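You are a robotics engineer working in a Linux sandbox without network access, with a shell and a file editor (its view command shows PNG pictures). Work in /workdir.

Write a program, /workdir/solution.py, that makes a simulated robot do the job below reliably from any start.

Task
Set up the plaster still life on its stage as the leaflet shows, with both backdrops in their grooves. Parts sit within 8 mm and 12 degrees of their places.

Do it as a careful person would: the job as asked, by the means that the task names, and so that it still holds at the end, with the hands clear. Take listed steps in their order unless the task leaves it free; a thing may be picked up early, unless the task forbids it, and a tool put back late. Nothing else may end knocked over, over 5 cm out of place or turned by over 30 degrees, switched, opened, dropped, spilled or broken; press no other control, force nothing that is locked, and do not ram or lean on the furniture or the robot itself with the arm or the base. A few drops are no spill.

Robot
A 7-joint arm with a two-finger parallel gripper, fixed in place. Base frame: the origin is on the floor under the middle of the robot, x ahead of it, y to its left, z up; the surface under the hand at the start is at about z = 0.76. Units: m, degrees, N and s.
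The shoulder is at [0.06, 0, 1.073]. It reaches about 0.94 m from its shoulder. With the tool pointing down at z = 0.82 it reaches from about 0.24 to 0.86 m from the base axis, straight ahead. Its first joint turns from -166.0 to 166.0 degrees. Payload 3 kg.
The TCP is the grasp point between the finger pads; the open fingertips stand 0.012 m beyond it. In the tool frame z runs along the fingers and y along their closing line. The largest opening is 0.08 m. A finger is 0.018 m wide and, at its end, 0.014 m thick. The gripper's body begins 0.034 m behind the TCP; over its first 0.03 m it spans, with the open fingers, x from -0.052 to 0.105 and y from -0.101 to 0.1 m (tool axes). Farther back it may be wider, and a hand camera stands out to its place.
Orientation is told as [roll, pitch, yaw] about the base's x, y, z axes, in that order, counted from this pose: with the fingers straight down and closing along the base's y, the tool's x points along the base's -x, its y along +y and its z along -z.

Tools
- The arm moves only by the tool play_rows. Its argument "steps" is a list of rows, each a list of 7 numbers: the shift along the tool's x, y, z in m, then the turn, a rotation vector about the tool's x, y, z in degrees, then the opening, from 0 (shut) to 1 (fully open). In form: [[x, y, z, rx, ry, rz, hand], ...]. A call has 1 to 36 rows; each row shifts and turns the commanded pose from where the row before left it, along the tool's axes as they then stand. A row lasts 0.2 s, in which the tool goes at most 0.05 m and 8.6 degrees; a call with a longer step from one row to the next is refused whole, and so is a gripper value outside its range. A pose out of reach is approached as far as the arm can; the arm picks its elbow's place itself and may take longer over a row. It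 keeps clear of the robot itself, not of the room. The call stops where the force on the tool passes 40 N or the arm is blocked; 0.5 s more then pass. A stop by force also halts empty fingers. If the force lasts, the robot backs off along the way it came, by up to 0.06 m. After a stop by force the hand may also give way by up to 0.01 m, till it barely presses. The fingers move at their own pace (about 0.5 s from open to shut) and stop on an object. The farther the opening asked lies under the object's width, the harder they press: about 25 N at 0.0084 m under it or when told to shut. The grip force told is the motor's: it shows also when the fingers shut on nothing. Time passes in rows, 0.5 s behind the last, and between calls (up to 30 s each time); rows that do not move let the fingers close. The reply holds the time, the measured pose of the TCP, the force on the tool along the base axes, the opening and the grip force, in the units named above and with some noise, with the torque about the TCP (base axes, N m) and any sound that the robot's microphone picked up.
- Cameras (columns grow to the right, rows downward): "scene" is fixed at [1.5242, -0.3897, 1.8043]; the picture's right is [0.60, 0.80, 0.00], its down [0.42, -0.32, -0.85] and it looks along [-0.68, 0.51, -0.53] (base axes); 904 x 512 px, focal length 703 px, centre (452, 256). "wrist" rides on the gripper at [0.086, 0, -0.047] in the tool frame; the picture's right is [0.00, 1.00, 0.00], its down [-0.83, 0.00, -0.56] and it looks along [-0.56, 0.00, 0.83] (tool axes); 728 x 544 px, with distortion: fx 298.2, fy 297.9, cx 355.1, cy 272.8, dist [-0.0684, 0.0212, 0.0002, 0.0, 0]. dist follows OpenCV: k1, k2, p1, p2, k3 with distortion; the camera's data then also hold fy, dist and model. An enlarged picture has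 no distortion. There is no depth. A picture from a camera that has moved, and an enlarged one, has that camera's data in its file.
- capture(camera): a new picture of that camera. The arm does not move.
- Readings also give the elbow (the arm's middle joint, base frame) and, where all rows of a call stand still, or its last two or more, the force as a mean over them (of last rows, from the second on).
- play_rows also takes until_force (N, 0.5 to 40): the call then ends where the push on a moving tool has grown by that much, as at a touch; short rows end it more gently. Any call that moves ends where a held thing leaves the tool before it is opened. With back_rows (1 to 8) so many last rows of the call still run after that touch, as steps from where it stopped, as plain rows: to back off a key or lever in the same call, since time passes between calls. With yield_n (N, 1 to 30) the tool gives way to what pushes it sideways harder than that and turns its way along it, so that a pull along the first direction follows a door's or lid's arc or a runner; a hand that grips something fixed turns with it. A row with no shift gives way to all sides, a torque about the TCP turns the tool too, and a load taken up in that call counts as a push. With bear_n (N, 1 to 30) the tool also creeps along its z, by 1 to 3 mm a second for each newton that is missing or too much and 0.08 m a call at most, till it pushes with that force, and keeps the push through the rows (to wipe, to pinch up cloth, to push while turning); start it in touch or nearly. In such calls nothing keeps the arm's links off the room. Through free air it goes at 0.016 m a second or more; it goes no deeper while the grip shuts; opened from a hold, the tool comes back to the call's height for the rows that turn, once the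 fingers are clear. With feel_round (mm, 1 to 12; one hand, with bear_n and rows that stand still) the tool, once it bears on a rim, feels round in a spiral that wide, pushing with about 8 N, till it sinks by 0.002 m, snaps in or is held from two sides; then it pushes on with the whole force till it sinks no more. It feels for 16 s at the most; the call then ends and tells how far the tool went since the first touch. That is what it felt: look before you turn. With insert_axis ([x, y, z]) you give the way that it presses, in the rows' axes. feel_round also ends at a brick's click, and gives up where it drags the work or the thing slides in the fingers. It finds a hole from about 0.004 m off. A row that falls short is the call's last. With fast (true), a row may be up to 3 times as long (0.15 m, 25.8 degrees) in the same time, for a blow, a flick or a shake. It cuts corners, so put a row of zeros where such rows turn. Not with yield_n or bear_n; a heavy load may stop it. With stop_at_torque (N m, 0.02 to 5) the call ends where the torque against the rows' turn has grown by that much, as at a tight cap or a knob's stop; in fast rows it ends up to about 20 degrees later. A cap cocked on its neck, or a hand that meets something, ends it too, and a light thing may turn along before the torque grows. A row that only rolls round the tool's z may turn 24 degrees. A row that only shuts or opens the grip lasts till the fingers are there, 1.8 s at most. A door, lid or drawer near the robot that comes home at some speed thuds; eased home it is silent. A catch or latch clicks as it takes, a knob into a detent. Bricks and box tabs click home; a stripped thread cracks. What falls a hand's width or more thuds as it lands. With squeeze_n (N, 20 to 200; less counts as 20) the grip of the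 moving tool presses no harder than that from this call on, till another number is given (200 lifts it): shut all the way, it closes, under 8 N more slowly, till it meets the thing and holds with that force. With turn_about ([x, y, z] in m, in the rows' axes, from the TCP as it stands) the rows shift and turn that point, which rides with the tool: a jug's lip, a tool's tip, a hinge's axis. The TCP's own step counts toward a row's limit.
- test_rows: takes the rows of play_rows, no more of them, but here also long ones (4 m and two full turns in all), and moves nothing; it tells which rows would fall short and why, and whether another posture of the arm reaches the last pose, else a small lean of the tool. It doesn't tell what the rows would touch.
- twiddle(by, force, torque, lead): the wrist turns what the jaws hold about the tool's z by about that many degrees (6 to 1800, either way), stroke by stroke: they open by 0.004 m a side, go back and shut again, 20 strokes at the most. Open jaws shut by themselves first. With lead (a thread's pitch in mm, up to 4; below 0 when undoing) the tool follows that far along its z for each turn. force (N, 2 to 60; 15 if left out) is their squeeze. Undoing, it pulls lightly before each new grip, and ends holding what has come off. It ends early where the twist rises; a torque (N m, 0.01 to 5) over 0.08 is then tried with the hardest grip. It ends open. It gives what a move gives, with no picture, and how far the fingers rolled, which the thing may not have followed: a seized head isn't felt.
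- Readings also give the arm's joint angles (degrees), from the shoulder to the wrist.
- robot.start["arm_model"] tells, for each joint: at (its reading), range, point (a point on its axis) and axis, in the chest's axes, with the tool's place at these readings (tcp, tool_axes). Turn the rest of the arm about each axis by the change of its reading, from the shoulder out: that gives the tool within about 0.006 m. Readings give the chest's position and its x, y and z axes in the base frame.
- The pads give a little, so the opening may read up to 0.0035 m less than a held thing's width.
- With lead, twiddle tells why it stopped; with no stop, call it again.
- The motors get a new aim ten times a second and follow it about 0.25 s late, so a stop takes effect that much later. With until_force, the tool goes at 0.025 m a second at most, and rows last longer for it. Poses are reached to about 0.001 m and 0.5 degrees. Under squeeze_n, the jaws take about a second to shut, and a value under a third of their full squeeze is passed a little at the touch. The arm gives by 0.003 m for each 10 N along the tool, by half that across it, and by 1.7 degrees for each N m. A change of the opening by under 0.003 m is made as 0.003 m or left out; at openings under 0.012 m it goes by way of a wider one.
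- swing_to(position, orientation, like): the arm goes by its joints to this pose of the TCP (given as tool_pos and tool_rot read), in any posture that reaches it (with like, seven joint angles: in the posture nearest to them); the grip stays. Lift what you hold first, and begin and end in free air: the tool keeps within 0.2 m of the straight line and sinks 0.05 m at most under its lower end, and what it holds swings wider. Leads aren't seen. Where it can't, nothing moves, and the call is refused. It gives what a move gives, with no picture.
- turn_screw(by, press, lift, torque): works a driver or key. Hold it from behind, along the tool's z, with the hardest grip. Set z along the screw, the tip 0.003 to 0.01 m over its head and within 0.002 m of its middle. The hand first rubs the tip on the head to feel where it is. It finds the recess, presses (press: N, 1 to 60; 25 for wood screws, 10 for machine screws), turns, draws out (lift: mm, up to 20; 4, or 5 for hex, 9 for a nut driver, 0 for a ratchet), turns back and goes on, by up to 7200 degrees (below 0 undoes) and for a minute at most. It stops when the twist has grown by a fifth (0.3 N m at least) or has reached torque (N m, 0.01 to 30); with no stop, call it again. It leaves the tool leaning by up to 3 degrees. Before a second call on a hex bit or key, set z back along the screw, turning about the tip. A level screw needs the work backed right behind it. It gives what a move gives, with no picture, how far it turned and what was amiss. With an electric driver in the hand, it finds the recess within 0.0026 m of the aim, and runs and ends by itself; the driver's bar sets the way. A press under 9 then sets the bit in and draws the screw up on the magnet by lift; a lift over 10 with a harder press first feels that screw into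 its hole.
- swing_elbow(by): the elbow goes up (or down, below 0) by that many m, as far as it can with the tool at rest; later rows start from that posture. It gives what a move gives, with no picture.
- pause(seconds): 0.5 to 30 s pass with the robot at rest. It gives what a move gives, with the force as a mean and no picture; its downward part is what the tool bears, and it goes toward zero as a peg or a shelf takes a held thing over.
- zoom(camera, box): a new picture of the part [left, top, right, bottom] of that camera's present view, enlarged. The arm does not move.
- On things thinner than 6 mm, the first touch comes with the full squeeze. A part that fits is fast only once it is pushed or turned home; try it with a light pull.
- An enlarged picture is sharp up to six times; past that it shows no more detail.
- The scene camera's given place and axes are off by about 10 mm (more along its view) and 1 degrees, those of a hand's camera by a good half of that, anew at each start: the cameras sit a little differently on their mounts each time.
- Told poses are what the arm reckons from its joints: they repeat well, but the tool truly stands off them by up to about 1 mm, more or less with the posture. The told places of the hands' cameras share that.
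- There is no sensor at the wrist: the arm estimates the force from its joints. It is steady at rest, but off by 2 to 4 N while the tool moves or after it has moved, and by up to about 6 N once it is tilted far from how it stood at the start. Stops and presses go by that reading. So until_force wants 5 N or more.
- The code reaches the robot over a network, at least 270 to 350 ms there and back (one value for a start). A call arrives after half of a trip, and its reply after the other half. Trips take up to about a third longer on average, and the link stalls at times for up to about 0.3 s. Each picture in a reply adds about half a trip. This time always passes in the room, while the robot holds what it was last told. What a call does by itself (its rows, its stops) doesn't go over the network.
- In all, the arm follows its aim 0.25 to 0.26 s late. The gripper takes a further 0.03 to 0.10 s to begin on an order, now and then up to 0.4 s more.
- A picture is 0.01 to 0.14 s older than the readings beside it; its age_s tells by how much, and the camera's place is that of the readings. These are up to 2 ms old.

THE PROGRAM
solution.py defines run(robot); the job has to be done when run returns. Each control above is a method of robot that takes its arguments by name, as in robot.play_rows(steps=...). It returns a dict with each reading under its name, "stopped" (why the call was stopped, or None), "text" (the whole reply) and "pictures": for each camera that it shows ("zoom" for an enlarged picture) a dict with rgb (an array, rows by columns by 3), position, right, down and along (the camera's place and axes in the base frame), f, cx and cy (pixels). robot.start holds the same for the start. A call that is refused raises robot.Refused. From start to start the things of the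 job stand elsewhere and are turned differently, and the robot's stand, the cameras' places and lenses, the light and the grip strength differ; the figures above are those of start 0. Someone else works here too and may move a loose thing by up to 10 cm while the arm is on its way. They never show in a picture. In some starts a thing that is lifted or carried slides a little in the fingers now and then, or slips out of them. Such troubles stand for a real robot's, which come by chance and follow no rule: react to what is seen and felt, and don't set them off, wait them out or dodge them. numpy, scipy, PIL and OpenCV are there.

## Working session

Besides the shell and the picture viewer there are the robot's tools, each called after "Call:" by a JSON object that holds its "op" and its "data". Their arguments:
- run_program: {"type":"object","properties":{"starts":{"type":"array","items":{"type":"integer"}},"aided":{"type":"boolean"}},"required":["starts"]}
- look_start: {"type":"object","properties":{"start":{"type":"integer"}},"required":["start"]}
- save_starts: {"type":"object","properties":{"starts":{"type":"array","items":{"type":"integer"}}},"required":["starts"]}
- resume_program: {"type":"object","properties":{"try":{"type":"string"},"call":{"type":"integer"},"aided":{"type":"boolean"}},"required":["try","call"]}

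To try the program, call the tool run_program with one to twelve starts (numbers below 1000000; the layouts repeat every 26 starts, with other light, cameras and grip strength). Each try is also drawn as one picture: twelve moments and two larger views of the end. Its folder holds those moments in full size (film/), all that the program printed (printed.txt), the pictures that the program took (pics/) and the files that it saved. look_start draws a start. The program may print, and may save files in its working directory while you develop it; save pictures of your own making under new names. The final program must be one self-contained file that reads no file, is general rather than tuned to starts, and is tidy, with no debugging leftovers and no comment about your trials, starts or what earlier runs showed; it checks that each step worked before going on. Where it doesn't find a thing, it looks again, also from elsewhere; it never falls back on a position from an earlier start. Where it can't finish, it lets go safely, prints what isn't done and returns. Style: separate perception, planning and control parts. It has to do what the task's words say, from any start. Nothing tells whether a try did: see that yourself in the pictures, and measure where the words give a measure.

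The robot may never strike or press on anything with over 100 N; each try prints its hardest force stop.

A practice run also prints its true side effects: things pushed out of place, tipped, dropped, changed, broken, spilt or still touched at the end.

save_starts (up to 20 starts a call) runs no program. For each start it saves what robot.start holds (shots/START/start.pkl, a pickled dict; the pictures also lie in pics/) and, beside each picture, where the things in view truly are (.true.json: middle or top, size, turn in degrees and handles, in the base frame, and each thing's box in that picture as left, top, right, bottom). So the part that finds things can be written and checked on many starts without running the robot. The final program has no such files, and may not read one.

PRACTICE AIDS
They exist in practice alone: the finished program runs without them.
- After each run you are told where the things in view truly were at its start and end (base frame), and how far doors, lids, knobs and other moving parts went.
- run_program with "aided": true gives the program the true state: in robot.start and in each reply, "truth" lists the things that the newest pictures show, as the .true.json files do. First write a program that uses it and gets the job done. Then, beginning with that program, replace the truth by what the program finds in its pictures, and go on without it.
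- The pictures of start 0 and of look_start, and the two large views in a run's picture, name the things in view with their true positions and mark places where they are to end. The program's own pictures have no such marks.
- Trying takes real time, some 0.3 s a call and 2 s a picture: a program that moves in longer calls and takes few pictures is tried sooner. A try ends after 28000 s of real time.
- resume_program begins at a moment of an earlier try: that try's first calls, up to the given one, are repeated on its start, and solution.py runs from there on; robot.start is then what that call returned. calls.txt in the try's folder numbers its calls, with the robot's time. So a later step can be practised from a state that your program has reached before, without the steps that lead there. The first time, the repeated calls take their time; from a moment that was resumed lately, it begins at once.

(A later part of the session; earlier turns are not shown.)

```bash
cd /workdir; ls; wc -l src/*.py; cat dev/x.sh dev/mk.sh dev/head.py dev/wrap.py; nproc
```

```text
dev
pics
runs
shots
solution.py
src
src_013b
src_014
start0
   108 src/10_geometry.py
   137 src/15_things.py
   314 src/20_vision.py
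   340 src/30_finding.py
    74 src/40_kinematics.py
   165 src/45_room.py
    66 src/50_grasps.py
   319 src/55_planner.py
   104 src/57_routes.py
   166 src/60_arm.py
   275 src/70_lookout.py
   333 src/80_job.py
  2401 total
cd /workdir; sh dev/mk.sh; cat dev/k.py dev/$1 > solution.py
cd /workdir; cat dev/head.py src/[1-8]*.py > dev/k.py
import numpy as np, cv2, time, pickle, json
from collections import namedtuple
from contextlib import suppress
from copy import deepcopy
from functools import lru_cache
from itertools import product
from scipy import ndimage
from scipy.sparse import csr_matrix
from scipy.spatial import ConvexHull
from scipy.spatial.transform import Rotation, Slerp
def trace(*a): pass


import inspect as _inspect, traceback as _tb
_LOG=[]; _STATE={'t':0,'calls':0}
def _fmt(x):
    if isinstance(x,np.ndarray): return np.array2string(x,precision=3 if np.abs(x).max()<1.5 else 1,suppress_small=True,separator=',').replace(' ','')
    if isinstance(x,(float,np.floating)): return '%.3g'%x
    if isinstance(x,tuple): return '('+','.join(map(_fmt,x))+')'
    return str(x)[:90]
def trace(*a): _STATE['f'].write('%4d %4.0fs '%(_STATE['calls'],_STATE['t'])+' '.join(map(_fmt,a))+'\n'); _STATE['f'].flush()
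class _Proxy:
    def __init__(s,r): s.r=r; s.start=r.start; s.Refused=r.Refused
    def __getattr__(s,n):
        def call(**kw):
            rep=getattr(s.r,n)(**kw); _STATE['calls']+=1; _STATE['t']=rep.get('time_s',_STATE['t']); job=_STATE['job']
            if n in('capture','zoom'):
                _LOG.append(dict(call=_STATE['calls'],who=[f.function for f in _inspect.stack(0)[1:7]],tool=job.arm.tool,opening=job.arm.opening,truth=rep.get('truth'),
                    poses=dict(job.scene.poses),held=job.scene.held and tuple(job.scene.held)[:2],doubted=set(job.scene.doubted),camera=dict(job.lookout.camera.__dict__)))
            elif rep.get('stopped') and 'as much as was asked' not in rep['stopped']: trace('STOP',rep['stopped'])
            return rep
        return call
_Job=Job; _run=run
class Job(_Job):
    def __init__(s,robot): _STATE['job']=s; super().__init__(robot)
_print=print
def print(*a): _print(*a); trace('PRINT',*a)
def run(robot):
    _STATE['f']=open('trace.txt','w'); t0=time.time()
    try: _run(_Proxy(robot))
    except Exception: _STATE['f'].write(_tb.format_exc()); raise
    finally:
        trace('real',time.time()-t0,'cpu',time.process_time()); pickle.dump((_LOG,_STATE['job'].scene.bare),open('log.pkl','wb'))
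2
```

```bash
cd /workdir; cat src/10_geometry.py src/15_things.py src/20_vision.py
```

```text
# ======================================================================================
# Geometry
# ======================================================================================

UP = np.array([0.0, 0.0, 1.0])
EX, EY, EZ = np.eye(3)


def unit(v):
    v = np.asarray(v, float)
    return v / np.maximum(np.linalg.norm(v, axis=-1, keepdims=True), 1e-12)


def turn(axis, degrees):
    """Rotation matrix (or a stack of them) about an axis."""
    angle = np.radians(np.asarray(degrees, float))[..., None]
    return Rotation.from_rotvec(unit(axis) * angle).as_matrix()


def rotation_vector(R):
    """The axis times the angle (radians) of a rotation matrix, or of each of a stack; for turns short of a half."""
    axis = (R - np.swapaxes(R, -1, -2))[..., [2, 0, 1], [1, 2, 0]] / 2
    cos = (np.trace(R, axis1=-2, axis2=-1)[..., None] - 1) / 2
    return unit(axis) * np.arctan2(np.linalg.norm(axis, axis=-1, keepdims=True), cos)


def pose(rotation=None, position=(0.0, 0.0, 0.0)):
    """4 x 4 pose (or a stack of them)."""
    rotation = np.eye(3) if rotation is None else np.asarray(rotation, float)
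    position = np.asarray(position, float)
    T = np.zeros(np.broadcast_shapes(rotation.shape[:-2], position.shape[:-1]) + (4, 4))
    T[..., :3, :3], T[..., :3, 3], T[..., 3, 3] = rotation, position, 1.0
    return T


def flat_pose(x, y, z, yaw=0.0):
    return pose(turn(UP, yaw), (x, y, z))


def inverse(T):
    Rt = np.swapaxes(T[..., :3, :3], -1, -2)
    return pose(Rt, -(Rt @ T[..., :3, 3:])[..., 0])


def apply(T, points):
    """Points (n, 3), or one point, carried by a pose or by each of a stack of poses."""
    points = np.asarray(points, float)
    if points.ndim == 1:
        return T[..., :3, :3] @ points + T[..., :3, 3]
    return points @ np.swapaxes(T[..., :3, :3], -1, -2) + T[..., None, :3, 3]


def shifted(T, shift):
    """The pose moved by a vector given in base axes."""
    return pose(T[..., :3, :3], T[..., :3, 3] + shift)


def nudge(six):
    """Small pose from a shift and a rotation vector."""
    return pose(Rotation.from_rotvec(six[3:]).as_matrix(), six[:3])


def yaw_of(T):
    return np.degrees(np.arctan2(T[..., 1, 0], T[..., 0, 0]))


def wrapped(degrees, period=360.0):
    return (degrees + period / 2) % period - period / 2


def angle_between(a, b):
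    return np.degrees(np.arccos(np.clip(np.sum(unit(a) * unit(b), -1), -1, 1)))


def pose_gap(A, B):
    """Distance (m) and angle (degrees) between two poses."""
    cos = (np.sum(A[..., :3, :3] * B[..., :3, :3], (-1, -2)) - 1) / 2
    return (np.linalg.norm(A[..., :3, 3] - B[..., :3, 3], axis=-1),
            np.degrees(np.arccos(np.clip(cos, -1, 1))))


def between(A, B, step, step_degrees):
    """Poses on the straight way from A (left out) to B, no farther apart than the steps."""
    distance, angle = pose_gap(A, B)
    n = max(1, int(np.ceil(max(distance / step, angle / step_degrees))))
    share = np.arange(1, n + 1)[:, None] / n
    spin = Rotation.from_matrix(A[:3, :3].T @ B[:3, :3]).as_rotvec()
    return pose(A[:3, :3] @ Rotation.from_rotvec(share * spin).as_matrix(),
                A[:3, 3] + share * (B[:3, 3] - A[:3, 3]))


def axes_from_z(z, x_hint):
    """Rotation with this z axis and its x axis as near to the hint as can be."""
    z = unit(z)
    y = unit(np.cross(z, x_hint))
    return np.stack([np.cross(y, z), y, np.broadcast_to(z, y.shape)], -1)


def ring(radius, z, n):
    a = np.arange(n) * 2 * np.pi / n
    return np.stack([radius * np.cos(a), radius * np.sin(a), np.full(n, z)], -1)


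def grid(*ranges):
    """All combinations of the given values, one to a row."""
    return np.stack(np.meshgrid(*ranges, indexing="ij"), -1).reshape(-1, len(ranges)).astype(float)


# ======================================================================================
# The shapes of the hand and of the things (m)
# ======================================================================================

CORNERS = grid([-1, 1], [-1, 1], [-1, 1])


class Blocks:
    """A set of boxes, each given by its pose and its half sizes."""

    def __init__(self, poses=(), halves=()):
        self.poses, self.halves = np.reshape(poses, (-1, 4, 4)), np.reshape(halves, (-1, 3))

    def __add__(self, other):
        return Blocks(np.concatenate([self.poses, other.poses]), np.concatenate([self.halves, other.halves]))

    def __getitem__(self, which):
        return Blocks(self.poses[which], self.halves[which])

    def moved(self, T):
        return Blocks(T @ self.poses, self.halves)

    def corners(self):
        return apply(self.poses, CORNERS * self.halves[:, None]).reshape(-1, 3)

    def distance(self, points):
        """From each point to the nearest box; negative inside one."""
        columns = np.reshape(points, (-1, 3)).T.astype(np.float32)
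        nearest = np.ones(columns.shape[1], np.float32)
        for T, half in zip(inverse(self.poses).astype(np.float32), self.halves.astype(np.float32)):
            out = np.abs(T[:3, :3] @ columns + T[:3, 3:]) - half[:, None]
            nearest = np.minimum(nearest, np.sqrt((np.maximum(out, 0) ** 2).sum(0)) + np.minimum(out.max(0), 0))
        return nearest.reshape(np.shape(points)[:-1])

    def crossed(self, eye, points):
        """Whether the line of sight to each point passes through a box."""
        columns = (np.reshape(points, (-1, 3)) - eye).T.astype(np.float32)
        hit = np.zeros(columns.shape[1], bool)
        for T, half in zip(inverse(self.poses), self.halves):
            start, way = apply(T, eye), T[:3, :3].astype(np.float32) @ columns + 1e-12
            a, b = ((limit - start).astype(np.float32)[:, None] / way for limit in (-half, half))
            enter, leave = np.minimum(a, b).max(0), np.maximum(a, b).min(0)
            hit |= (enter < leave) & (enter < 0.995) & (leave > 0)
        return hit.reshape(np.shape(points)[:-1])


def span(x, y, z):
    """The box between these limits, given in mm."""
    limits = np.sort(np.array([x, y, z], float), 1) / 1000
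    return Blocks(pose(None, limits.mean(1)), np.diff(limits)[:, 0] / 2)


def slanted(axis, degrees, middle, half):
    """A turned box, given in mm."""
    return Blocks(pose(turn(axis, degrees), np.array(middle) / 1000), np.array(half) / 1000)


FULL_OPENING = 0.08
CAMERA_PLACE = np.array([0.086, 0.0, -0.047])
FINGER_BLOCKS = 6
BLOCKS_IN_VIEW = 7


def hand_blocks(opening):
    """The hand in the tool frame: fingers first, then its body, its camera and the wrist."""
    blocks = Blocks()
    for side in (1, -1):
        pad = opening * 500
        blocks += span((-9, 9), (side * pad, side * (pad + 14.5)), (-7, 12))
        blocks += slanted(EX, side * 31, (0, side * (pad + 15), -15), (10, 5.5, 13))
        blocks += span((-10.5, 10.5), (side * (pad + 10), side * (pad + 26.5)), (-34, -24))
    return (blocks + span((-19, 19), (-101, 101), (-62, -34)) + span((-23, 23), (-101, 106), (-112, -62))
            + span((-53, -19), (-17, 17), (-80, -43)) + slanted(EY, -34, (92, 0, -62), (14, 14, 18))
            + slanted(EY, -21, (55, 0, -83), (36, 6, 6)) + span((-42, 42), (-90, 46), (-160, -104)))


def rectangle(half_x, half_y, z=0.0):
    return np.array([[half_x, half_y, z], [-half_x, half_y, z], [-half_x, -half_y, z], [half_x, -half_y, z]])


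TABLE = 0.76

# The frames of the stage and of the cast board lie in the middle of their tops.
STAGE = span((-120, 120), (-85, 85), (-18, 0))
BOARD = span((-160, 160), (-95, 95), (-16, 0))
STAGE_TOP = TABLE + 0.018
BOARD_TOP = TABLE + 0.016
BASES = {"stage": STAGE, "board": BOARD}
GROOVE_DEPTH = 0.012
GROOVE_HALF_WIDTH = 0.0023
GROOVE_END_PLAY = 0.0007
LINE_HALF_WIDTH = 0.0007
BOARD_POCKET = np.array([0.12, -0.047, 0.0])
MARKS = {"cube": flat_pose(-0.0481, 0.0229, 0, 30), "tube": flat_pose(0.0621, 0.0289, 0),
         "prism": flat_pose(0.012, -0.0442, 0)}

# The leaflet's frame lies in the middle of its foot; the sheet leans back along y.
LEAFLET_LEAN = 28.0
LEAFLET_SHEET = slanted(EX, -LEAFLET_LEAN, turn(EX, -LEAFLET_LEAN) @ [0, 1, 148.5], (210, 1, 148.5))
LEAFLET = slanted(EX, -LEAFLET_LEAN, turn(EX, -LEAFLET_LEAN) @ [0, 20, 148.5], (210, 20, 148.5))

# A backdrop's frame lies in its middle, with x along its width and z along its height.
Backdrop = namedtuple("Backdrop", "half material on_stage on_board")
BACKDROPS = {
    "wide backdrop": Backdrop(np.array([0.1, 0.002, 0.07]), "grey",
                              flat_pose(0.0081, 0.0749, 0.058), flat_pose(-0.045, 0.076, 0.058)),
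    "narrow backdrop": Backdrop(np.array([0.065, 0.002, 0.07]), "navy",
                                flat_pose(-0.108, 0.0009, 0.058, 90), flat_pose(0.078, 0.038, 0.058)),
}

# A plaster part's frame lies half way up its axis, z.
BALL_RADIUS = 0.022
BORE_RADIUS = 0.013
VERTICES = {
    "cube": CORNERS * 0.024,
    "tube": np.vstack([ring(0.021, 0.034, 32), ring(0.021, -0.034, 32)]),
    "cone": np.vstack([ring(0.022, -0.04, 32), [[0, 0, 0.04]]]),
    "ball": np.vstack([ring(BALL_RADIUS * np.cos(a), BALL_RADIUS * np.sin(a), 16)
                       for a in np.radians(np.arange(-90, 91, 22.5))]),
    "prism": np.vstack([ring(0.024, 0.026, 6), ring(0.024, -0.026, 6)]),
}
PARTS = tuple(VERTICES)
HALF_HEIGHT = {**{name: v[:, 2].max() for name, v in VERTICES.items()},
               **{name: backdrop.half[2] for name, backdrop in BACKDROPS.items()}}

# Where each thing belongs in the stage's frame, in the order of the leaflet's steps.
PLACES = {
    **{name: backdrop.on_stage for name, backdrop in BACKDROPS.items()},
    "cube": shifted(MARKS["cube"], 0.024 * UP),
    "tube": shifted(MARKS["tube"], 0.034 * UP),
    "cone": shifted(MARKS["cube"], 0.088 * UP),
    "ball": shifted(MARKS["tube"], (0.068 + np.sqrt(BALL_RADIUS ** 2 - BORE_RADIUS ** 2)) * UP),
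    "prism": shifted(MARKS["prism"], 0.026 * UP),
}
RESTS_ON = {"cone": "cube", "ball": "tube"}


# ======================================================================================
# Perception: pictures, and fitting the edges of a known shape to them
# ======================================================================================

def ramp(x, zero, one):
    return np.clip((x - zero) / (one - zero), 0, 1)


def told_pose(picture):
    axes = np.stack([picture["right"], picture["down"], picture["along"]], 1)
    return pose(Rotation.from_matrix(axes).as_matrix(), picture["position"])


class Camera:
    """What is learnt about the hand camera.

    Its told poses are the tool's pose times the mount, plus a shift in base axes; truly it sits off
    the mount by the error. Neutral is the warmth of white, level the brightness of the stage."""

    def __init__(self, picture, tool):
        told = told_pose(picture)
        self.mount = pose(tool[:3, :3].T @ told[:3, :3], CAMERA_PLACE)
        self.shift = told[:3, 3] - apply(tool, CAMERA_PLACE)
        self.error = np.eye(4)
        self.neutral, self.level = 0.1, 70.0
        self.f, self.centre = picture["f"], np.array([picture["cx"], picture["cy"]])
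        self.size = np.array(picture["rgb"].shape[1::-1])

    def learn_mount(self, views):
        """Tells the mount from the shift, given views with the tool turned in different ways."""
        A = np.vstack([np.hstack([v.tool[:3, :3], np.eye(3)]) for v in views] + [0.3 * np.eye(3, 6)])
        b = np.concatenate([v.told[:3, 3] - v.tool[:3, 3] for v in views] + [0.3 * CAMERA_PLACE])
        place, self.shift = np.split(np.linalg.lstsq(A, b, rcond=None)[0], 2)
        spin = Rotation.from_matrix([v.tool[:3, :3].T @ v.told[:3, :3] for v in views]).mean()
        self.mount = pose(spin.as_matrix(), place)


class View:
    """One picture of the hand camera, freed of distortion, with the hand masked out."""

    def __init__(self, picture, camera, tool, opening):
        self.camera, self.tool = camera, tool
        self.f, self.centre = picture["f"], np.array([picture["cx"], picture["cy"]])
        self.told = told_pose(picture)
        rgb = picture["rgb"]
        if np.any(picture.get("dist", 0)):
            ideal = np.array([[self.f, 0, self.centre[0]], [0, self.f, self.centre[1]], [0, 0, 1]])
            real = ideal.copy()
            real[1, 1] = picture.get("fy", self.f)
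            rgb = cv2.undistort(rgb, real, np.asarray(picture["dist"], float), None, ideal)
        self.rgb = rgb
        self.clear = self._outside_hand(opening)
        self._layers = {}

    @property
    def pose(self):
        return shifted(self.told, -self.camera.shift) @ self.camera.error

    @property
    def tool_then(self):
        """The tool's pose at the moment of the picture."""
        return shifted(self.told, -self.camera.shift) @ inverse(self.camera.mount)

    @property
    def eye(self):
        return self.pose[:3, 3]

    def project(self, points):
        T = self.pose
        local = (points - T[:3, 3]) @ T[:3, :3]
        return self.centre + self.f * local[..., :2] / np.maximum(local[..., 2:], 1e-3)

    def _outside_hand(self, opening):
        mask = np.ones(self.rgb.shape[:2], np.uint8)
        blocks = hand_blocks(opening)
        for k in range(BLOCKS_IN_VIEW):
            corners = apply(self.tool @ blocks.poses[k], CORNERS * (blocks.halves[k] + 0.002))
            pixels = np.clip(self.project(corners), -20000, 20000).astype(np.int32)
            cv2.fillConvexPoly(mask, cv2.convexHull(pixels), 0)
        return mask

    def colour_terms(self):
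        """Smoothed picture, its warmth (log of red over blue) and its brightness."""
        smooth = cv2.GaussianBlur(self.rgb.astype(np.float32), (0, 0), 0.7)
        return smooth, np.log((smooth[..., 0] + 6) / (smooth[..., 2] + 6)), smooth.mean(2)

    def layer(self, material):
        """Red, green, blue and how much each pixel looks like the material."""
        key = (material, self.camera.neutral)
        if key not in self._layers:
            smooth, warmth, light = self.colour_terms()
            likeness = MATERIALS[material](warmth - self.camera.neutral, light / self.camera.level)
            if len(self._layers) > 3:
                self._layers.pop(next(iter(self._layers)))
            self._layers[key] = np.dstack([smooth, likeness]).astype(np.float32)
        return self._layers[key]

    def sample(self, image, points):
        """The image's values where the points appear; zero outside of it."""
        pixels = self.project(points).reshape(-1, 2).astype(np.float32)
        padded = np.zeros((len(pixels) // 1024 + 1, 1024, 2), np.float32)
        padded.reshape(-1, 2)[:len(pixels)] = pixels
        values = cv2.remap(image, padded, None, cv2.INTER_LINEAR)
        return values.reshape((-1,) + image.shape[2:])[:len(pixels)].reshape(points.shape[:-1] + image.shape[2:])

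    def sees(self, points, screens=None):
        """Which points lie in the picture, behind neither the hand nor any of the screens."""
        seen = self.sample(self.clear, points) > 0
        if screens is not None:
            seen &= ~screens.crossed(self.eye, points)
        return seen

    def likeness(self, material, points):
        return self.sample(self.layer(material), points)[..., 3]


def printed(warm, light):
    """Colourless and full of fine detail."""
    plain = ramp(np.abs(warm), 0.35, 0.2)
    detail = np.abs(light - cv2.GaussianBlur(light, (0, 0), 2.5)) * cv2.erode(plain, np.ones((5, 5)))
    return plain * ramp(cv2.GaussianBlur(detail, (0, 0), 6), 0.03, 0.08)


def plaster(warm, light):
    """Light and colourless; in the shade it is dimmer and a little warmer."""
    bright = ramp(light * np.exp(3.5 * np.clip(warm, -0.15, 0.12)), 0.85, 1.1)
    return bright * ramp(warm, 0.31, 0.2) * ramp(warm, -0.3, -0.2)


def shaded_plaster(warm, light):
    """Between the backdrops, plaster may be as dim as they are."""
    return np.maximum(plaster(warm, light), 0.7 * ramp(warm, 0.4, 0.28) * ramp(warm, -0.3, -0.2) * ramp(light, 0.3, 0.5))


def unshaded(warm, light):
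    """The warmth that a dark surface would have outside of the shade."""
    return warm + 0.2 * np.log(np.clip(light, 0.3, 1.0))


MATERIALS = {
    "print": printed,
    "cloth": lambda warm, light: ramp(warm, 0.6, 0.9),
    "wood": lambda warm, light: ramp(warm, 0.14, 0.26) * ramp(warm, 0.8, 0.6),
    "plaster": plaster,
    "shaded plaster": shaded_plaster,
    "lit plaster": lambda warm, light: plaster(warm, light) * (0.4 + 0.6 * ramp(light, 1.2, 1.7)),
    "slate": lambda warm, light: ramp(unshaded(warm, light), 0.15, 0) * ramp(warm, -0.5, -0.35) * ramp(light, 1.7, 1.3),
    "navy": lambda warm, light: ramp(warm, -0.2, -0.33),
    "grey": lambda warm, light: ramp(unshaded(warm, light), 0.28, 0.16) * ramp(warm, -0.32, -0.2) * ramp(light, 2, 1.5),
    "paper": lambda warm, light: ramp(warm, 0.3, 0.18) * ramp(warm, -0.3, -0.15) * ramp(light, 0.9, 1.3),
}

SMOOTH, SHARP, PAINTED = range(3)


class Outline:
    """Points along a shape's edges, each with its direction and the normals of its two faces.

    For a painted edge the second normal points from its light side to its dark side."""

    def __init__(self, material, spacing):
        self.material, self.spacing = material, spacing
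        self.rows = np.zeros((0, 14))

    def add_edge(self, a, b, normal, other, kind):
        a, b = np.asarray(a, float), np.asarray(b, float)
        length = np.linalg.norm(b - a)
        n = max(1, int(round(length / self.spacing)))
        points = a + (np.arange(n)[:, None] + 0.5) / n * (b - a)
        rest = np.concatenate([unit(b - a), normal, other, [length / n, kind]])
        self.rows = np.vstack([self.rows, np.hstack([points, np.tile(rest, (n, 1))])])

    def add_solid(self, vertices, creases=True):
        """A convex body; without creases, only its silhouette counts."""
        hull = ConvexHull(vertices)
        normals = hull.equations[:, :3]
        for i, neighbours in enumerate(hull.neighbors):
            for k, j in enumerate(neighbours):
                bend = angle_between(normals[i], normals[j])
                if i < j and bend > 0.5:
                    a, b = vertices[np.delete(hull.simplices[i], k)]
                    self.add_edge(a, b, normals[i], normals[j], SHARP if creases and bend > 25 else SMOOTH)
        return self

    def add_patch(self, corners, normal, dark):
        """A flat polygon that is darker, or lighter, than what lies round it."""
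        for a, b in zip(corners, np.roll(corners, -1, 0)):
            out = unit(np.cross(b - a, normal))
            out *= np.sign(out @ (a - corners.mean(0)))
            self.add_edge(a, b, normal, -out if dark else out, PAINTED)
        return self

    def visible(self, T, eye):
        """The edge points that show from the eye, for a stack of poses.

        Gives each one's pose number, place, normal across the line of sight, length and kind;
        points on the silhouette count as SMOOTH."""
        rows, kind = self.rows, self.rows[:, 13]
        sight = apply(inverse(T), eye)[:, None] - rows[:, :3]
        front = np.sum(sight * rows[:, 6:9], -1) > 0
        other = np.sum(sight * rows[:, 9:12], -1) > 0
        rim = (front != other) & (kind != PAINTED)
        k, i = np.nonzero(rim | (front & ((kind == PAINTED) | (other & (kind == SHARP)))))
        across = np.cross(rows[i, 3:6], unit(sight[k, i]))
        length = rows[i, 12] * np.linalg.norm(across, axis=1)
        out = rows[i, 9:12] + rows[i, 6:9] * (kind[i, None] != PAINTED)
        across = unit(across) * np.where(np.sum(across * out, 1, keepdims=True) < 0, -1, 1)
        R = T[k, :3, :3]
        return (k, np.einsum("nij,nj->ni", R, rows[i, :3]) + T[k, :3, 3], np.einsum("nij,nj->ni", R, across),
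                length, np.where(rim[k, i], SMOOTH, kind[i]))


class BallOutline:
    """The silhouette of a ball."""

    def __init__(self, material, radius):
        self.material, self.radius, self.circle = material, radius, ring(1.0, 0.0, 40)

    def visible(self, T, eye):
        sight = eye - T[:, :3, 3]
        sin = self.radius / np.linalg.norm(sight, axis=1)[:, None, None]
        frame = pose(axes_from_z(sight, [0.6, 0.8, 0.0]))
        normals = (apply(frame, self.circle) * np.sqrt(1 - np.minimum(sin, 1) ** 2) + sin * unit(sight)[:, None])
        k = np.repeat(np.arange(len(T)), len(self.circle))
        normals = normals.reshape(-1, 3)
        length = np.full(len(k), 2 * np.pi * self.radius / len(self.circle))
        return k, T[k, :3, 3] + self.radius * normals, normals, length, np.full(len(k), SMOOTH)


Matches = namedtuple("Matches", "pose_number point normal length offset strength")


def match_edges(view, outline, T, reach, screens=None):
    """For each visible edge point, how far across it the picture shows that edge, and how clearly."""
    found = outline.visible(T, view.eye)
    seen = view.sees(found[1], screens)
    k, points, normals, length, kind = (a[seen] for a in found)
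    if len(k) == 0:
        return Matches(k, points, normals, length, length, length)
    pixel = np.median((points - view.eye) @ view.pose[:3, 2]) / view.f
    step = max(reach / 8, 0.8 * pixel)
    n = max(2, int(np.ceil(reach / step)))
    offsets = np.arange(-n - 3, n + 4) * step
    profile = view.sample(view.layer(outline.material), points[:, None] + offsets[:, None] * normals[:, None])
    colour, likeness = profile[..., :3], profile[..., 3]
    drop = colour[:, 1:-3] - colour[:, 3:-1]
    change = np.sqrt(np.einsum("nkc,nkc->nk", drop, drop) / 3)
    painted = kind == PAINTED
    change[painted] = np.maximum(drop[painted].mean(2), 0)
    left, middle, right = change[:, :-2], change[:, 1:-1], change[:, 2:]
    contrast = middle / (colour[:, 3:-3, 1] + 25)
    inside, outside = likeness[:, :-6], likeness[:, 6:]
    fits = np.where((kind == SMOOTH)[:, None], inside * (1 - 0.25 * outside), 0.8 * np.minimum(inside, outside))
    fits[painted] = 1
    strength = fits * contrast ** 2 / (contrast ** 2 + 0.005) * ((middle >= left) & (middle > right))
    liking = strength * np.sqrt(np.minimum(contrast, 0.4)) * np.exp(-(offsets[3:-3] / (n * step)) ** 2)
    best = (np.arange(len(k)), liking.argmax(1))
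    bend = np.minimum(left[best] - 2 * middle[best] + right[best], -1e-6)
    offset = offsets[3:-3][best[1]] + step * np.clip(0.5 * (left[best] - right[best]) / bend, -0.5, 0.5)
    return Matches(k, points, normals, length, offset, strength[best])


FREE = np.eye(6)
ON_LEVEL = FREE[[0, 1, 5]]


def fit_poses(outlines, T, views, reaches, freedom=FREE, screens=None):
    """Moves each of a stack of poses till the edges of a thing's outlines lie on those in the views.

    The rows of freedom are the shifts and turns (base axes, about the shape's middle) allowed."""
    T = np.array(T).reshape(-1, 4, 4)
    damping = freedom @ np.diag([1e-3] * 3 + [2e-6] * 3) @ freedom.T
    for reach in reaches:
        each = [match_edges(view, outline, T, reach, screens) for view in views for outline in outlines]
        m = Matches(*map(np.concatenate, zip(*each)))
        k = m.pose_number
        J = np.hstack([m.normal, np.cross(m.point - T[k, :3, 3], m.normal)]) @ freedom.T
        summing = csr_matrix((m.length * m.strength, (k, np.arange(len(k)))), (len(T), len(k)))
        move = np.zeros((len(T), len(freedom)))
        for scale in (0.6 * reach, 0.3 * reach, 0.2 * reach):
            miss = m.offset - np.sum(J * move[k], 1)
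            Jw = J / (1 + (miss[:, None] / scale) ** 2)
            normal = summing @ (Jw[:, :, None] * J[:, None]).reshape(len(k), len(freedom) ** 2)
            right = summing @ (Jw * m.offset[:, None])
            move = np.linalg.solve(normal.reshape(-1, *damping.shape) + damping, right[..., None])[..., 0]
        move = move @ freedom
        T = pose(Rotation.from_rotvec(move[:, 3:]).as_matrix() @ T[:, :3, :3], T[:, :3, 3] + move[:, :3])
    return T


def edge_support(outlines, T, views, tolerance=0.001, screens=None):
    """For each pose, the share (0 to 1) of the thing's visible edges that the views bear out."""
    T = np.reshape(T, (-1, 4, 4))
    borne, total = np.zeros(len(T)), np.full(len(T), 0.02)
    for view, outline in product(views, outlines):
        slack = max(tolerance, np.linalg.norm(T[0, :3, 3] - view.eye) / view.f)
        m = match_edges(view, outline, T, 2 * slack, screens)
        borne += np.bincount(m.pose_number, m.length * m.strength * np.exp(-0.5 * (m.offset / slack) ** 2), len(T))
        total += np.bincount(m.pose_number, m.length, len(T))
    return borne / total


def best_fit(outlines, T, views, reaches, freedom=FREE, screens=None):
    """Fits many first guesses, dropping the worse ones on the way; gives the best and its support."""
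    T = np.reshape(T, (-1, 4, 4))
    for i in range(0, len(reaches), 2):
        T = fit_poses(outlines, T, views, reaches[i:i + 2], freedom, screens)
        tolerance = max(0.001, reaches[i:i + 2][-1] / 4)
        support = edge_support(outlines, T, views, tolerance, screens)
        order = np.argsort(-support)
        T = T[order[:max(2, len(T) // 3)]]
    return T[0], support[order[0]]
```

```bash
cd /workdir; cat src/30_finding.py
```

```text
# ======================================================================================
# Perception: finding the things
# ======================================================================================

COARSE = (0.02, 0.015, 0.01, 0.007, 0.004, 0.003, 0.002, 0.002)
FINE = (0.005, 0.003, 0.002, 0.0015)


def stage_outline():
    outline = Outline("slate", 0.005).add_solid(STAGE.corners())
    for backdrop in BACKDROPS.values():
        slot = rectangle(backdrop.half[0] + GROOVE_END_PLAY, GROOVE_HALF_WIDTH, -backdrop.on_stage[2, 3])
        outline.add_patch(apply(backdrop.on_stage, slot), UP, dark=True)
    for out in (LINE_HALF_WIDTH, -LINE_HALF_WIDTH):
        for name, corners in (("cube", rectangle(0.0259 + out, 0.0259 + out)), ("tube", ring(0.023 + out, 0, 36)),
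                              ("prism", ring(0.0261 + out / np.cos(np.pi / 6), 0, 6))):
            outline.add_patch(apply(MARKS[name], corners), UP, dark=out < 0)
    return outline


def part_outline(name, material):
    if name == "ball":
        return BallOutline(material, BALL_RADIUS)
    outline = Outline(material, 0.006 if name in ("cube", "prism") else 0.009).add_solid(VERTICES[name])
    for z in (1, -1) if name == "tube" else ():
        outline.add_patch(ring(BORE_RADIUS, z * HALF_HEIGHT[name], 20), z * UP, dark=True)
    return outline


OUTLINES = {
    "stage": [stage_outline()],
    "board": [Outline("wood", 0.01).add_solid(BOARD.corners())],
    "leaflet": [Outline("paper", 0.01).add_solid(LEAFLET_SHEET.corners())],
    **{name: [Outline(backdrop.material, 0.006).add_solid(CORNERS * backdrop.half, creases=False)]
       for name, backdrop in BACKDROPS.items()},
    **{name: [part_outline(name, "plaster")] for name in PARTS},
}
SHADED_OUTLINES = {name: [part_outline(name, "shaded plaster")] for name in PARTS}


def backdrop_in(base, name):
    """A backdrop's pose in the frame of the stage or of the cast board."""
    return BACKDROPS[name].on_stage if base == "stage" else BACKDROPS[name].on_board


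def gauge_colours(camera, view):
    """First guess of the colour cast and the gain, from the light things in a wide picture."""
    _, warmth, light = view.colour_terms()
    bright = (light > np.percentile(light, 60)) & (warmth < 0.7) & (view.clear > 0)
    camera.neutral = float(np.median(warmth[bright])) - 0.06
    camera.level = 0.5 * float(np.percentile(light, 90))


def gauge_colours_on_stage(camera, stage, views):
    """The colour cast and the gain, from the stage's own colour."""
    points = apply(stage, grid(np.linspace(-0.09, 0.1, 12), np.linspace(-0.07, 0.06, 9), [0]))
    warmth, light = zip(*([np.median(v.sample(term, points)[v.sees(points)]) for term in v.colour_terms()[1:]]
                          for v in views if v.sees(points).any()))
    camera.neutral, camera.level = float(np.median(warmth)) + 0.15, float(np.median(light))


def search_level(views, probes, height, count):
    """The likeliest poses of a thing that stands level, anywhere within the arm's reach.

    A probe is a material and the points of the thing's frame where it should show."""
    cell, size, border = 0.01, 220, 45
    xy = (grid(np.arange(size), np.arange(size)) - size / 2) * cell
    maps = {}
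    for material, points in probes:
        for z in np.unique(points[:, 2].round(3)):
            plane = np.column_stack([xy, np.full(len(xy), height + z)])
            seen = np.array([v.sees(plane) for v in views])
            likeness = np.array([v.likeness(material, plane) for v in views])
            mean = (likeness * seen).sum(0) / np.maximum(seen.sum(0), 1)
            maps[material, z] = np.pad(mean.reshape(size, size).astype(np.float32), border)
    yaws = np.arange(0, 360, 6.0)
    scores = np.ones((len(yaws), size, size), np.float32)
    for score, yaw in zip(scores, yaws):
        for material, points in probes:
            cells = np.round(points @ turn(UP, yaw).T / cell).astype(int) + border
            score *= 0.1 + sum(maps[material, z][i:i + size, j:j + size]
                               for (i, j, _), z in zip(cells, points[:, 2].round(3))) / len(points)
    peaks = np.flatnonzero(scores == ndimage.maximum_filter(scores, 7, mode="wrap"))
    turns, cells = np.divmod(peaks[np.argsort(-scores.ravel()[peaks])[:count]], size * size)
    return pose(turn(UP, yaws[turns]), np.column_stack([xy[cells], np.full(len(cells), height)]))


def slab_probes(material, half_x, half_y):
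    inside = grid(np.linspace(-1, 1, 7) * (half_x - 0.012), np.linspace(-1, 1, 5) * (half_y - 0.012), [0])
    around = grid(np.linspace(-1, 1, 9), np.linspace(-1, 1, 7), [0])
    around = around[np.abs(around).max(1) == 1] * [half_x + 0.015, half_y + 0.015, 0]
    return [(material, inside), ("cloth", around)]


def jolts(shift, yaws=(0,)):
    """Small level moves, to start a fit from."""
    moves = grid([0, -shift, shift], [0, -shift, shift], [0], yaws)
    return pose(turn(UP, moves[:, 3]), moves[:, :3])


def find_base(base, standing, views, screens=None, near=None):
    """The stage or the cast board, with the named backdrops in it: anywhere, and also round where it is expected."""
    outlines = OUTLINES[base]
    probes = slab_probes(outlines[0].material, *BASES[base].halves[0, :2])
    for name in standing:
        half, material, T = BACKDROPS[name].half, BACKDROPS[name].material, backdrop_in(base, name)
        probes.append((material, apply(T, grid(np.linspace(-0.7, 0.7, 5), [0], [-0.4, 0.1, 0.6]) * half)))
        outlines = outlines + [Outline(material, 0.01).add_solid(apply(T, CORNERS * half), creases=False)]
    guesses = search_level(views, probes, TABLE + 2 * BASES[base].halves[0, 2], 8)
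    guesses = [guesses, guesses @ pose(turn(UP, 180)), guesses[:3, None] @ jolts(0.015, [-5, 5])]
    if near is not None:
        guesses.append(near @ jolts(0.025))
    guesses = np.concatenate([np.reshape(T, (-1, 4, 4)) for T in guesses])
    if near is not None:
        guesses = guesses[pose_gap(guesses, near)[1] < 100]
    return best_fit(outlines, guesses, views, COARSE, ON_LEVEL, screens)


def follow_base(base, T, views, screens):
    """Fits the stage or the cast board near this pose. A fit farther off has to be clearly better, and good."""
    near, near_support = best_fit(OUTLINES[base], T, views, FINE + (0.001,), ON_LEVEL, screens)
    guesses = T @ np.concatenate([jolts(0.007), jolts(0.025)[1:]])
    far, far_support = best_fit(OUTLINES[base], guesses, views, COARSE[2:] + (0.001,), ON_LEVEL, screens)
    if far_support < 1.25 * near_support:
        return near, near_support
    return far, far_support * (far_support > 0.5) * (pose_gap(T, far)[0] < 0.015)


def find_leaflet(views):
    lean = turn(EX, -LEAFLET_LEAN)
    sheet = grid(np.linspace(-0.19, 0.19, 9), [0], [0.03, 0.09, 0.15, 0.21, 0.27]) @ lean.T
    around = np.vstack([grid(np.linspace(-0.2, 0.2, 9), [0], [-0.02, 0.325]),
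                        grid([-0.235, 0.235], [0], [0.03, 0.09, 0.15, 0.21, 0.27])]) @ lean.T
    guesses = search_level(views, [("print", sheet), ("cloth", around)], TABLE, 12)
    return best_fit(OUTLINES["leaflet"], guesses, views, (0.04, 0.03) + COARSE, ON_LEVEL)


def fill(material, points, views, screens):
    """The share of the points in the open that show the material."""
    return np.concatenate([v.likeness(material, points)[v.sees(points, screens)] for v in views] + [[0.0]]).mean()


def face_points(name):
    return grid(np.linspace(-0.85, 0.85, 6), [0], np.linspace(-0.75, 0.85, 5)) * BACKDROPS[name].half


def backdrop_fill(name, T, views, screens):
    return ramp(fill(BACKDROPS[name].material, apply(T, face_points(name)), views, screens), 0.45, 0.75)


def fit_in_slot(name, slot, views, screens):
    """A backdrop that stands at a groove: seated in it, with one end still up, or on top; and its support.

    It is given upright, however it leans in the groove's play."""
    cocked = np.degrees(GROOVE_DEPTH / (2 * BACKDROPS[name].half[0]))
    seats = slot @ pose(turn(EY, [0, cocked, -cocked, 0]), np.outer([0, 0.5, 0.5, 1], GROOVE_DEPTH * UP))
    leans = pose(turn(EX, [-2, 0, 2]), np.outer([1, 0, -1], 0.002 * EY))
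    freedom = np.vstack([ON_LEVEL, np.append(np.zeros(3), slot[:3, 0])])
    fits = [best_fit(OUTLINES[name], seat @ leans, views, (0.007,) + FINE + (0.0015,), freedom, screens)
            for seat in seats]
    k = np.argmax([bias * support for bias, (_, support) in zip((1.2, 1, 1, 1), fits)])
    T, support = fits[k]
    trace("seat", name, np.array([s for _, s in fits]), (inverse(slot) @ T)[:3, 3] * 1000)
    support *= backdrop_fill(name, T, views, screens) * ramp(pose_gap(T, seats[k])[0], 0.016, 0.01)
    return flat_pose(*T[:3, 3], yaw_of(T)) if k == 3 else seats[k], support


def fit_loose_backdrop(name, guesses, stage, views, screens):
    """The best fit of a backdrop that is in no groove, and its support. It must not cover marks that show."""
    fits = fit_poses(OUTLINES[name], guesses, views, COARSE, FREE, screens)
    supports = edge_support(OUTLINES[name], fits, views, 0.001, screens)
    marks = [(view, match_edges(view, OUTLINES["stage"][0], stage[None], 0.002, screens)) for view in views]
    for k, T in enumerate(fits):
        plate = Blocks(T, BACKDROPS[name].half - [0.006, 0, 0.006])
        covered = np.concatenate([m.strength[plate.crossed(view.eye, m.point)] for view, m in marks] + [np.zeros(30)])
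        supports[k] *= (ramp(covered.mean(), 0.35, 0.15) * backdrop_fill(name, T, views, screens)
                        * ramp(shown(name, T, views, screens), 0.7, 1.4)
                        * ramp(apply(T, CORNERS * BACKDROPS[name].half)[:, 2].min(), TABLE - 0.014, TABLE - 0.006))
    return fits[np.argmax(supports)], supports.max()


def loose_backdrop_guesses(name, views, centre, radius, screens):
    """Poses near the centre, standing, leaning or lying, at which the views show a backdrop's colour up to its rim."""
    half, cell = BACKDROPS[name].half, 0.012
    steps = np.arange(-radius - 0.13, radius + 0.13, cell)
    heights = TABLE + np.arange(0.002, 0.24, cell)
    points = grid(centre[0] + steps, centre[1] + steps, heights)
    seen = np.array([view.sees(points, screens) for view in views])
    likeness = np.array([view.likeness(BACKDROPS[name].material, points) for view in views])
    volume = ((likeness * seen).sum(0) / np.maximum(seen.sum(0), 1)) ** 3
    middles = points[(volume > 0.5) & (np.linalg.norm((points - centre)[:, :2], axis=1) < radius)]
    volume = volume.reshape(len(steps), len(steps), len(heights))
    rim = grid(np.linspace(-1, 1, 6), [0], np.linspace(-1, 1, 5))
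    probes = np.vstack([face_points(name), rim[np.abs(rim).max(1) == 1] * (half + 0.016)])
    guesses, scores = [np.zeros((0, 4, 4))], []
    for yaw, lean, roll in grid(np.arange(0, 360, 12), np.arange(0, 91, 15), [0, 90]):
        R = turn(UP, yaw) @ turn(EX, lean) @ turn(EY, roll)
        at = middles[np.abs(middles[:, 2] - np.abs(R[2]) @ half - BOARD_TOP) < 0.02]
        if len(at):
            cells = np.round((at[:, None] + probes @ R.T - points[0]) / cell).astype(int)
            values = volume[tuple(np.clip(cells, 0, np.array(volume.shape) - 1).transpose(2, 0, 1))]
            inside, outside = (part.mean(1) for part in np.split(values, [len(face_points(name))], 1))
            guesses.append(pose(R, at[np.argmax(inside - 0.7 * outside)])[None])
            scores.append(np.max(inside - 0.7 * outside))
    return np.concatenate(guesses)[np.argsort(scores)[::-1][:50]]


def calibrate(camera, stage, views):
    """Finds the error of the camera's mount from several views of the stage; gives its pose and support."""
    camera.learn_mount(views)
    outlines = OUTLINES["stage"]
    sightings = []
    for view in views:
        T, _ = best_fit(outlines, stage @ jolts(0.014), [view], COARSE[1:5], FREE[[0, 1, 2, 5]])
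        T, support = best_fit(outlines, T, [view], COARSE[3:] + (0.001,))
        if support > 0.45:
            sightings.append((view, inverse(view.pose) @ T))
    if len(sightings) < 4:
        return stage, 0.0
    for scale in (0.02, 0.004, 0.001, 0.0004, 0.0004):
        rows, offsets, weights = [], [], []
        for view, sighting in sightings:
            seen = view.pose @ sighting
            m = match_edges(view, outlines[0], seen[None], 0.001)
            expected = apply(stage @ inverse(seen), m.point)
            R = view.pose[:3, :3]
            of_stage = np.hstack([m.normal, np.cross(expected - stage[:3, 3], m.normal)]) @ ON_LEVEL.T
            rows.append(np.hstack([of_stage, -m.normal @ R, -np.cross(m.point - view.eye, m.normal) @ R]))
            offsets.append(m.offset + np.sum((m.point - expected) * m.normal, 1))
            weights.append(m.length * m.strength)
        J, offset, weight = map(np.concatenate, (rows, offsets, weights))
        Jw = J * (weight / (1 + (offset / scale) ** 2))[:, None]
        move = np.linalg.solve(Jw.T @ J + np.diag([1e-4, 1e-4, 1e-6] + [3e-4] * 3 + [1e-5] * 3), Jw.T @ offset)
        stage = pose(turn(UP, np.degrees(move[2])) @ stage[:3, :3], stage[:3, 3] + [move[0], move[1], 0])
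        camera.error = camera.error @ nudge(move[3:])
    return stage, edge_support(outlines, stage, views)[0]


def plaster_spots(views, centre, radius, screens, solids):
    """Places near the centre where every view shows a patch of plaster with something else round it; best first."""
    cell = 0.006
    steps = np.arange(-radius, radius, cell)
    heights = TABLE + np.array([0.02, 0.034, 0.048, 0.07, 0.09])
    points = grid(centre[0] + steps, centre[1] + steps, heights)
    cores, contrasts = [], []
    for view in views:
        scale = view.f / max((np.append(centre[:2], BOARD_TOP) - view.eye) @ view.pose[:3, 2], 0.1)
        bore = cv2.getStructuringElement(cv2.MORPH_ELLIPSE, (int(BORE_RADIUS * scale) * 2 + 3,) * 2)
        white = view.layer("lit plaster")[..., 3]
        white = cv2.morphologyEx(cv2.medianBlur(white, 5), cv2.MORPH_CLOSE, bore)
        core = view.sample(cv2.GaussianBlur(white, (0, 0), 0.007 * scale), points)
        wide = view.sample(cv2.blur(white, (int(0.1 * scale),) * 2), points)
        seen = view.sees(points, screens)
        cores.append(np.where(seen, core, np.nan))
        contrasts.append(np.where(seen, core - wide, np.nan))
    seen = np.isfinite(cores).sum(0)
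    core = np.nansum(cores, 0) / np.maximum(seen, 1)
    score = core ** 3 * np.nansum(contrasts, 0) / (seen + 1) * (solids.distance(points) > 0.012)
    score = score.reshape(len(steps), len(steps), len(heights))
    peaks = np.flatnonzero((score == ndimage.maximum_filter(score, (9, 9, 7))) & (score > 0.03))
    return points[peaks[np.argsort(-score.ravel()[peaks])]]


def leaning(tilt, count):
    """Rotations that lean the z axis by this much, toward evenly spread sides."""
    return turn(UP, np.arange(count) * 360 / count) @ turn(EY, tilt)


def spun(rotations, degrees):
    return np.concatenate([rotations @ turn(UP, d) for d in degrees])


ATTITUDES = {
    "cube": np.concatenate([spun(leaning(0, 1), (0, 22, 45, 67)), spun(leaning(24, 8), (0, 30, 60))]),
    "tube": np.concatenate([leaning(0, 1), leaning(25, 6), leaning(55, 10), leaning(90, 16)[:8]]),
    "cone": np.concatenate([leaning(0, 1), leaning(25, 8), leaning(65, 8), leaning(105, 14)]),
    "ball": leaning(0, 1),
    "prism": spun(np.concatenate([leaning(0, 1), leaning(25, 6), leaning(90, 16)[:8]]), (0, 30)),
}


def surface_points(vertices):
    """Points spread over a part's surface, drawn in a little."""
    hull, spread = ConvexHull(vertices), np.random.default_rng(0)
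    faces = vertices[hull.simplices]
    areas = np.linalg.norm(np.cross(faces[:, 1] - faces[:, 0], faces[:, 2] - faces[:, 0]), axis=1)
    faces = faces[spread.choice(len(faces), 300, p=areas / areas.sum())]
    points = np.sum(faces * spread.dirichlet([1, 1, 1], len(faces))[..., None], 1)
    return points - 0.003 * unit(points - points.mean(0))


BODIES = {name: surface_points(vertices) for name, vertices in VERTICES.items()}


def shown(name, T, views, screens):
    """How many views' worth of a thing's edges lie in the open."""
    total = 0.0
    for view in views:
        _, points, _, length, _ = OUTLINES[name][0].visible(T[None], view.eye)
        total += length @ view.sees(points, screens) / length.sum()
    return total


def plaster_support(name, T, views, screens, solids):
    """How well a part at this pose is borne out: by its edges, by plaster all over it, and by resting on something."""
    filled = fill("plaster", apply(T, BODIES[name]), views, screens)
    gap = solids.distance(apply(T, VERTICES[name])).min()
    edges = edge_support(OUTLINES[name], T, views, 0.001, screens)[0]
    return edges * ramp(filled, 0.45, 0.85) * ramp(gap, 0.012, 0.004) * ramp(gap, -0.014, -0.006)


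def identify_part(spot, views, screens, solids):
    """The part, lying any way, that fits a spot of plaster best: its name, pose and support."""
    fits = []
    for name, R in ATTITUDES.items():
        T, _ = best_fit(OUTLINES[name], pose(R, spot - R @ BODIES[name].mean(0)), views, COARSE, FREE, screens)
        seen = ramp(shown(name, T, views, screens), 0.7, 1.7)
        fits.append((name, T, seen * plaster_support(name, T, views, screens, solids)))
    return max(fits, key=lambda fit: fit[2])


def follow_part(name, T, views, screens, solids, freedom=FREE):
    """Fits a part that should be near this pose; gives its pose and support."""
    guesses = shifted(T, jolts(0.006)[:, :3, 3])
    T, _ = best_fit(OUTLINES[name], guesses, views, COARSE[3:] + (0.0015,), freedom, screens)
    return T, plaster_support(name, T, views, screens, solids)


def follow_staged_part(name, T, views, screens):
    """Fits a part that should stand upright on the stage near this pose, maybe in deep shade."""
    T, edges = best_fit(SHADED_OUTLINES[name], T @ jolts(0.006), views, COARSE[3:] + (0.0015,), ON_LEVEL, screens)
    return T, edges * ramp(fill("plaster", apply(T, BODIES[name]), views, screens), 0.15, 0.35)


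def shows_cloth(view, points):
    """Whether the view shows the table's cloth at each of the points."""
    red, green, blue = np.log(view.sample(cv2.GaussianBlur(view.rgb, (0, 0), view.f / 130), points) + 6.0).T
    return view.sees(points) & (green - blue > 0.45) & (red - green > 0.1) & (red - green < 0.8)
```

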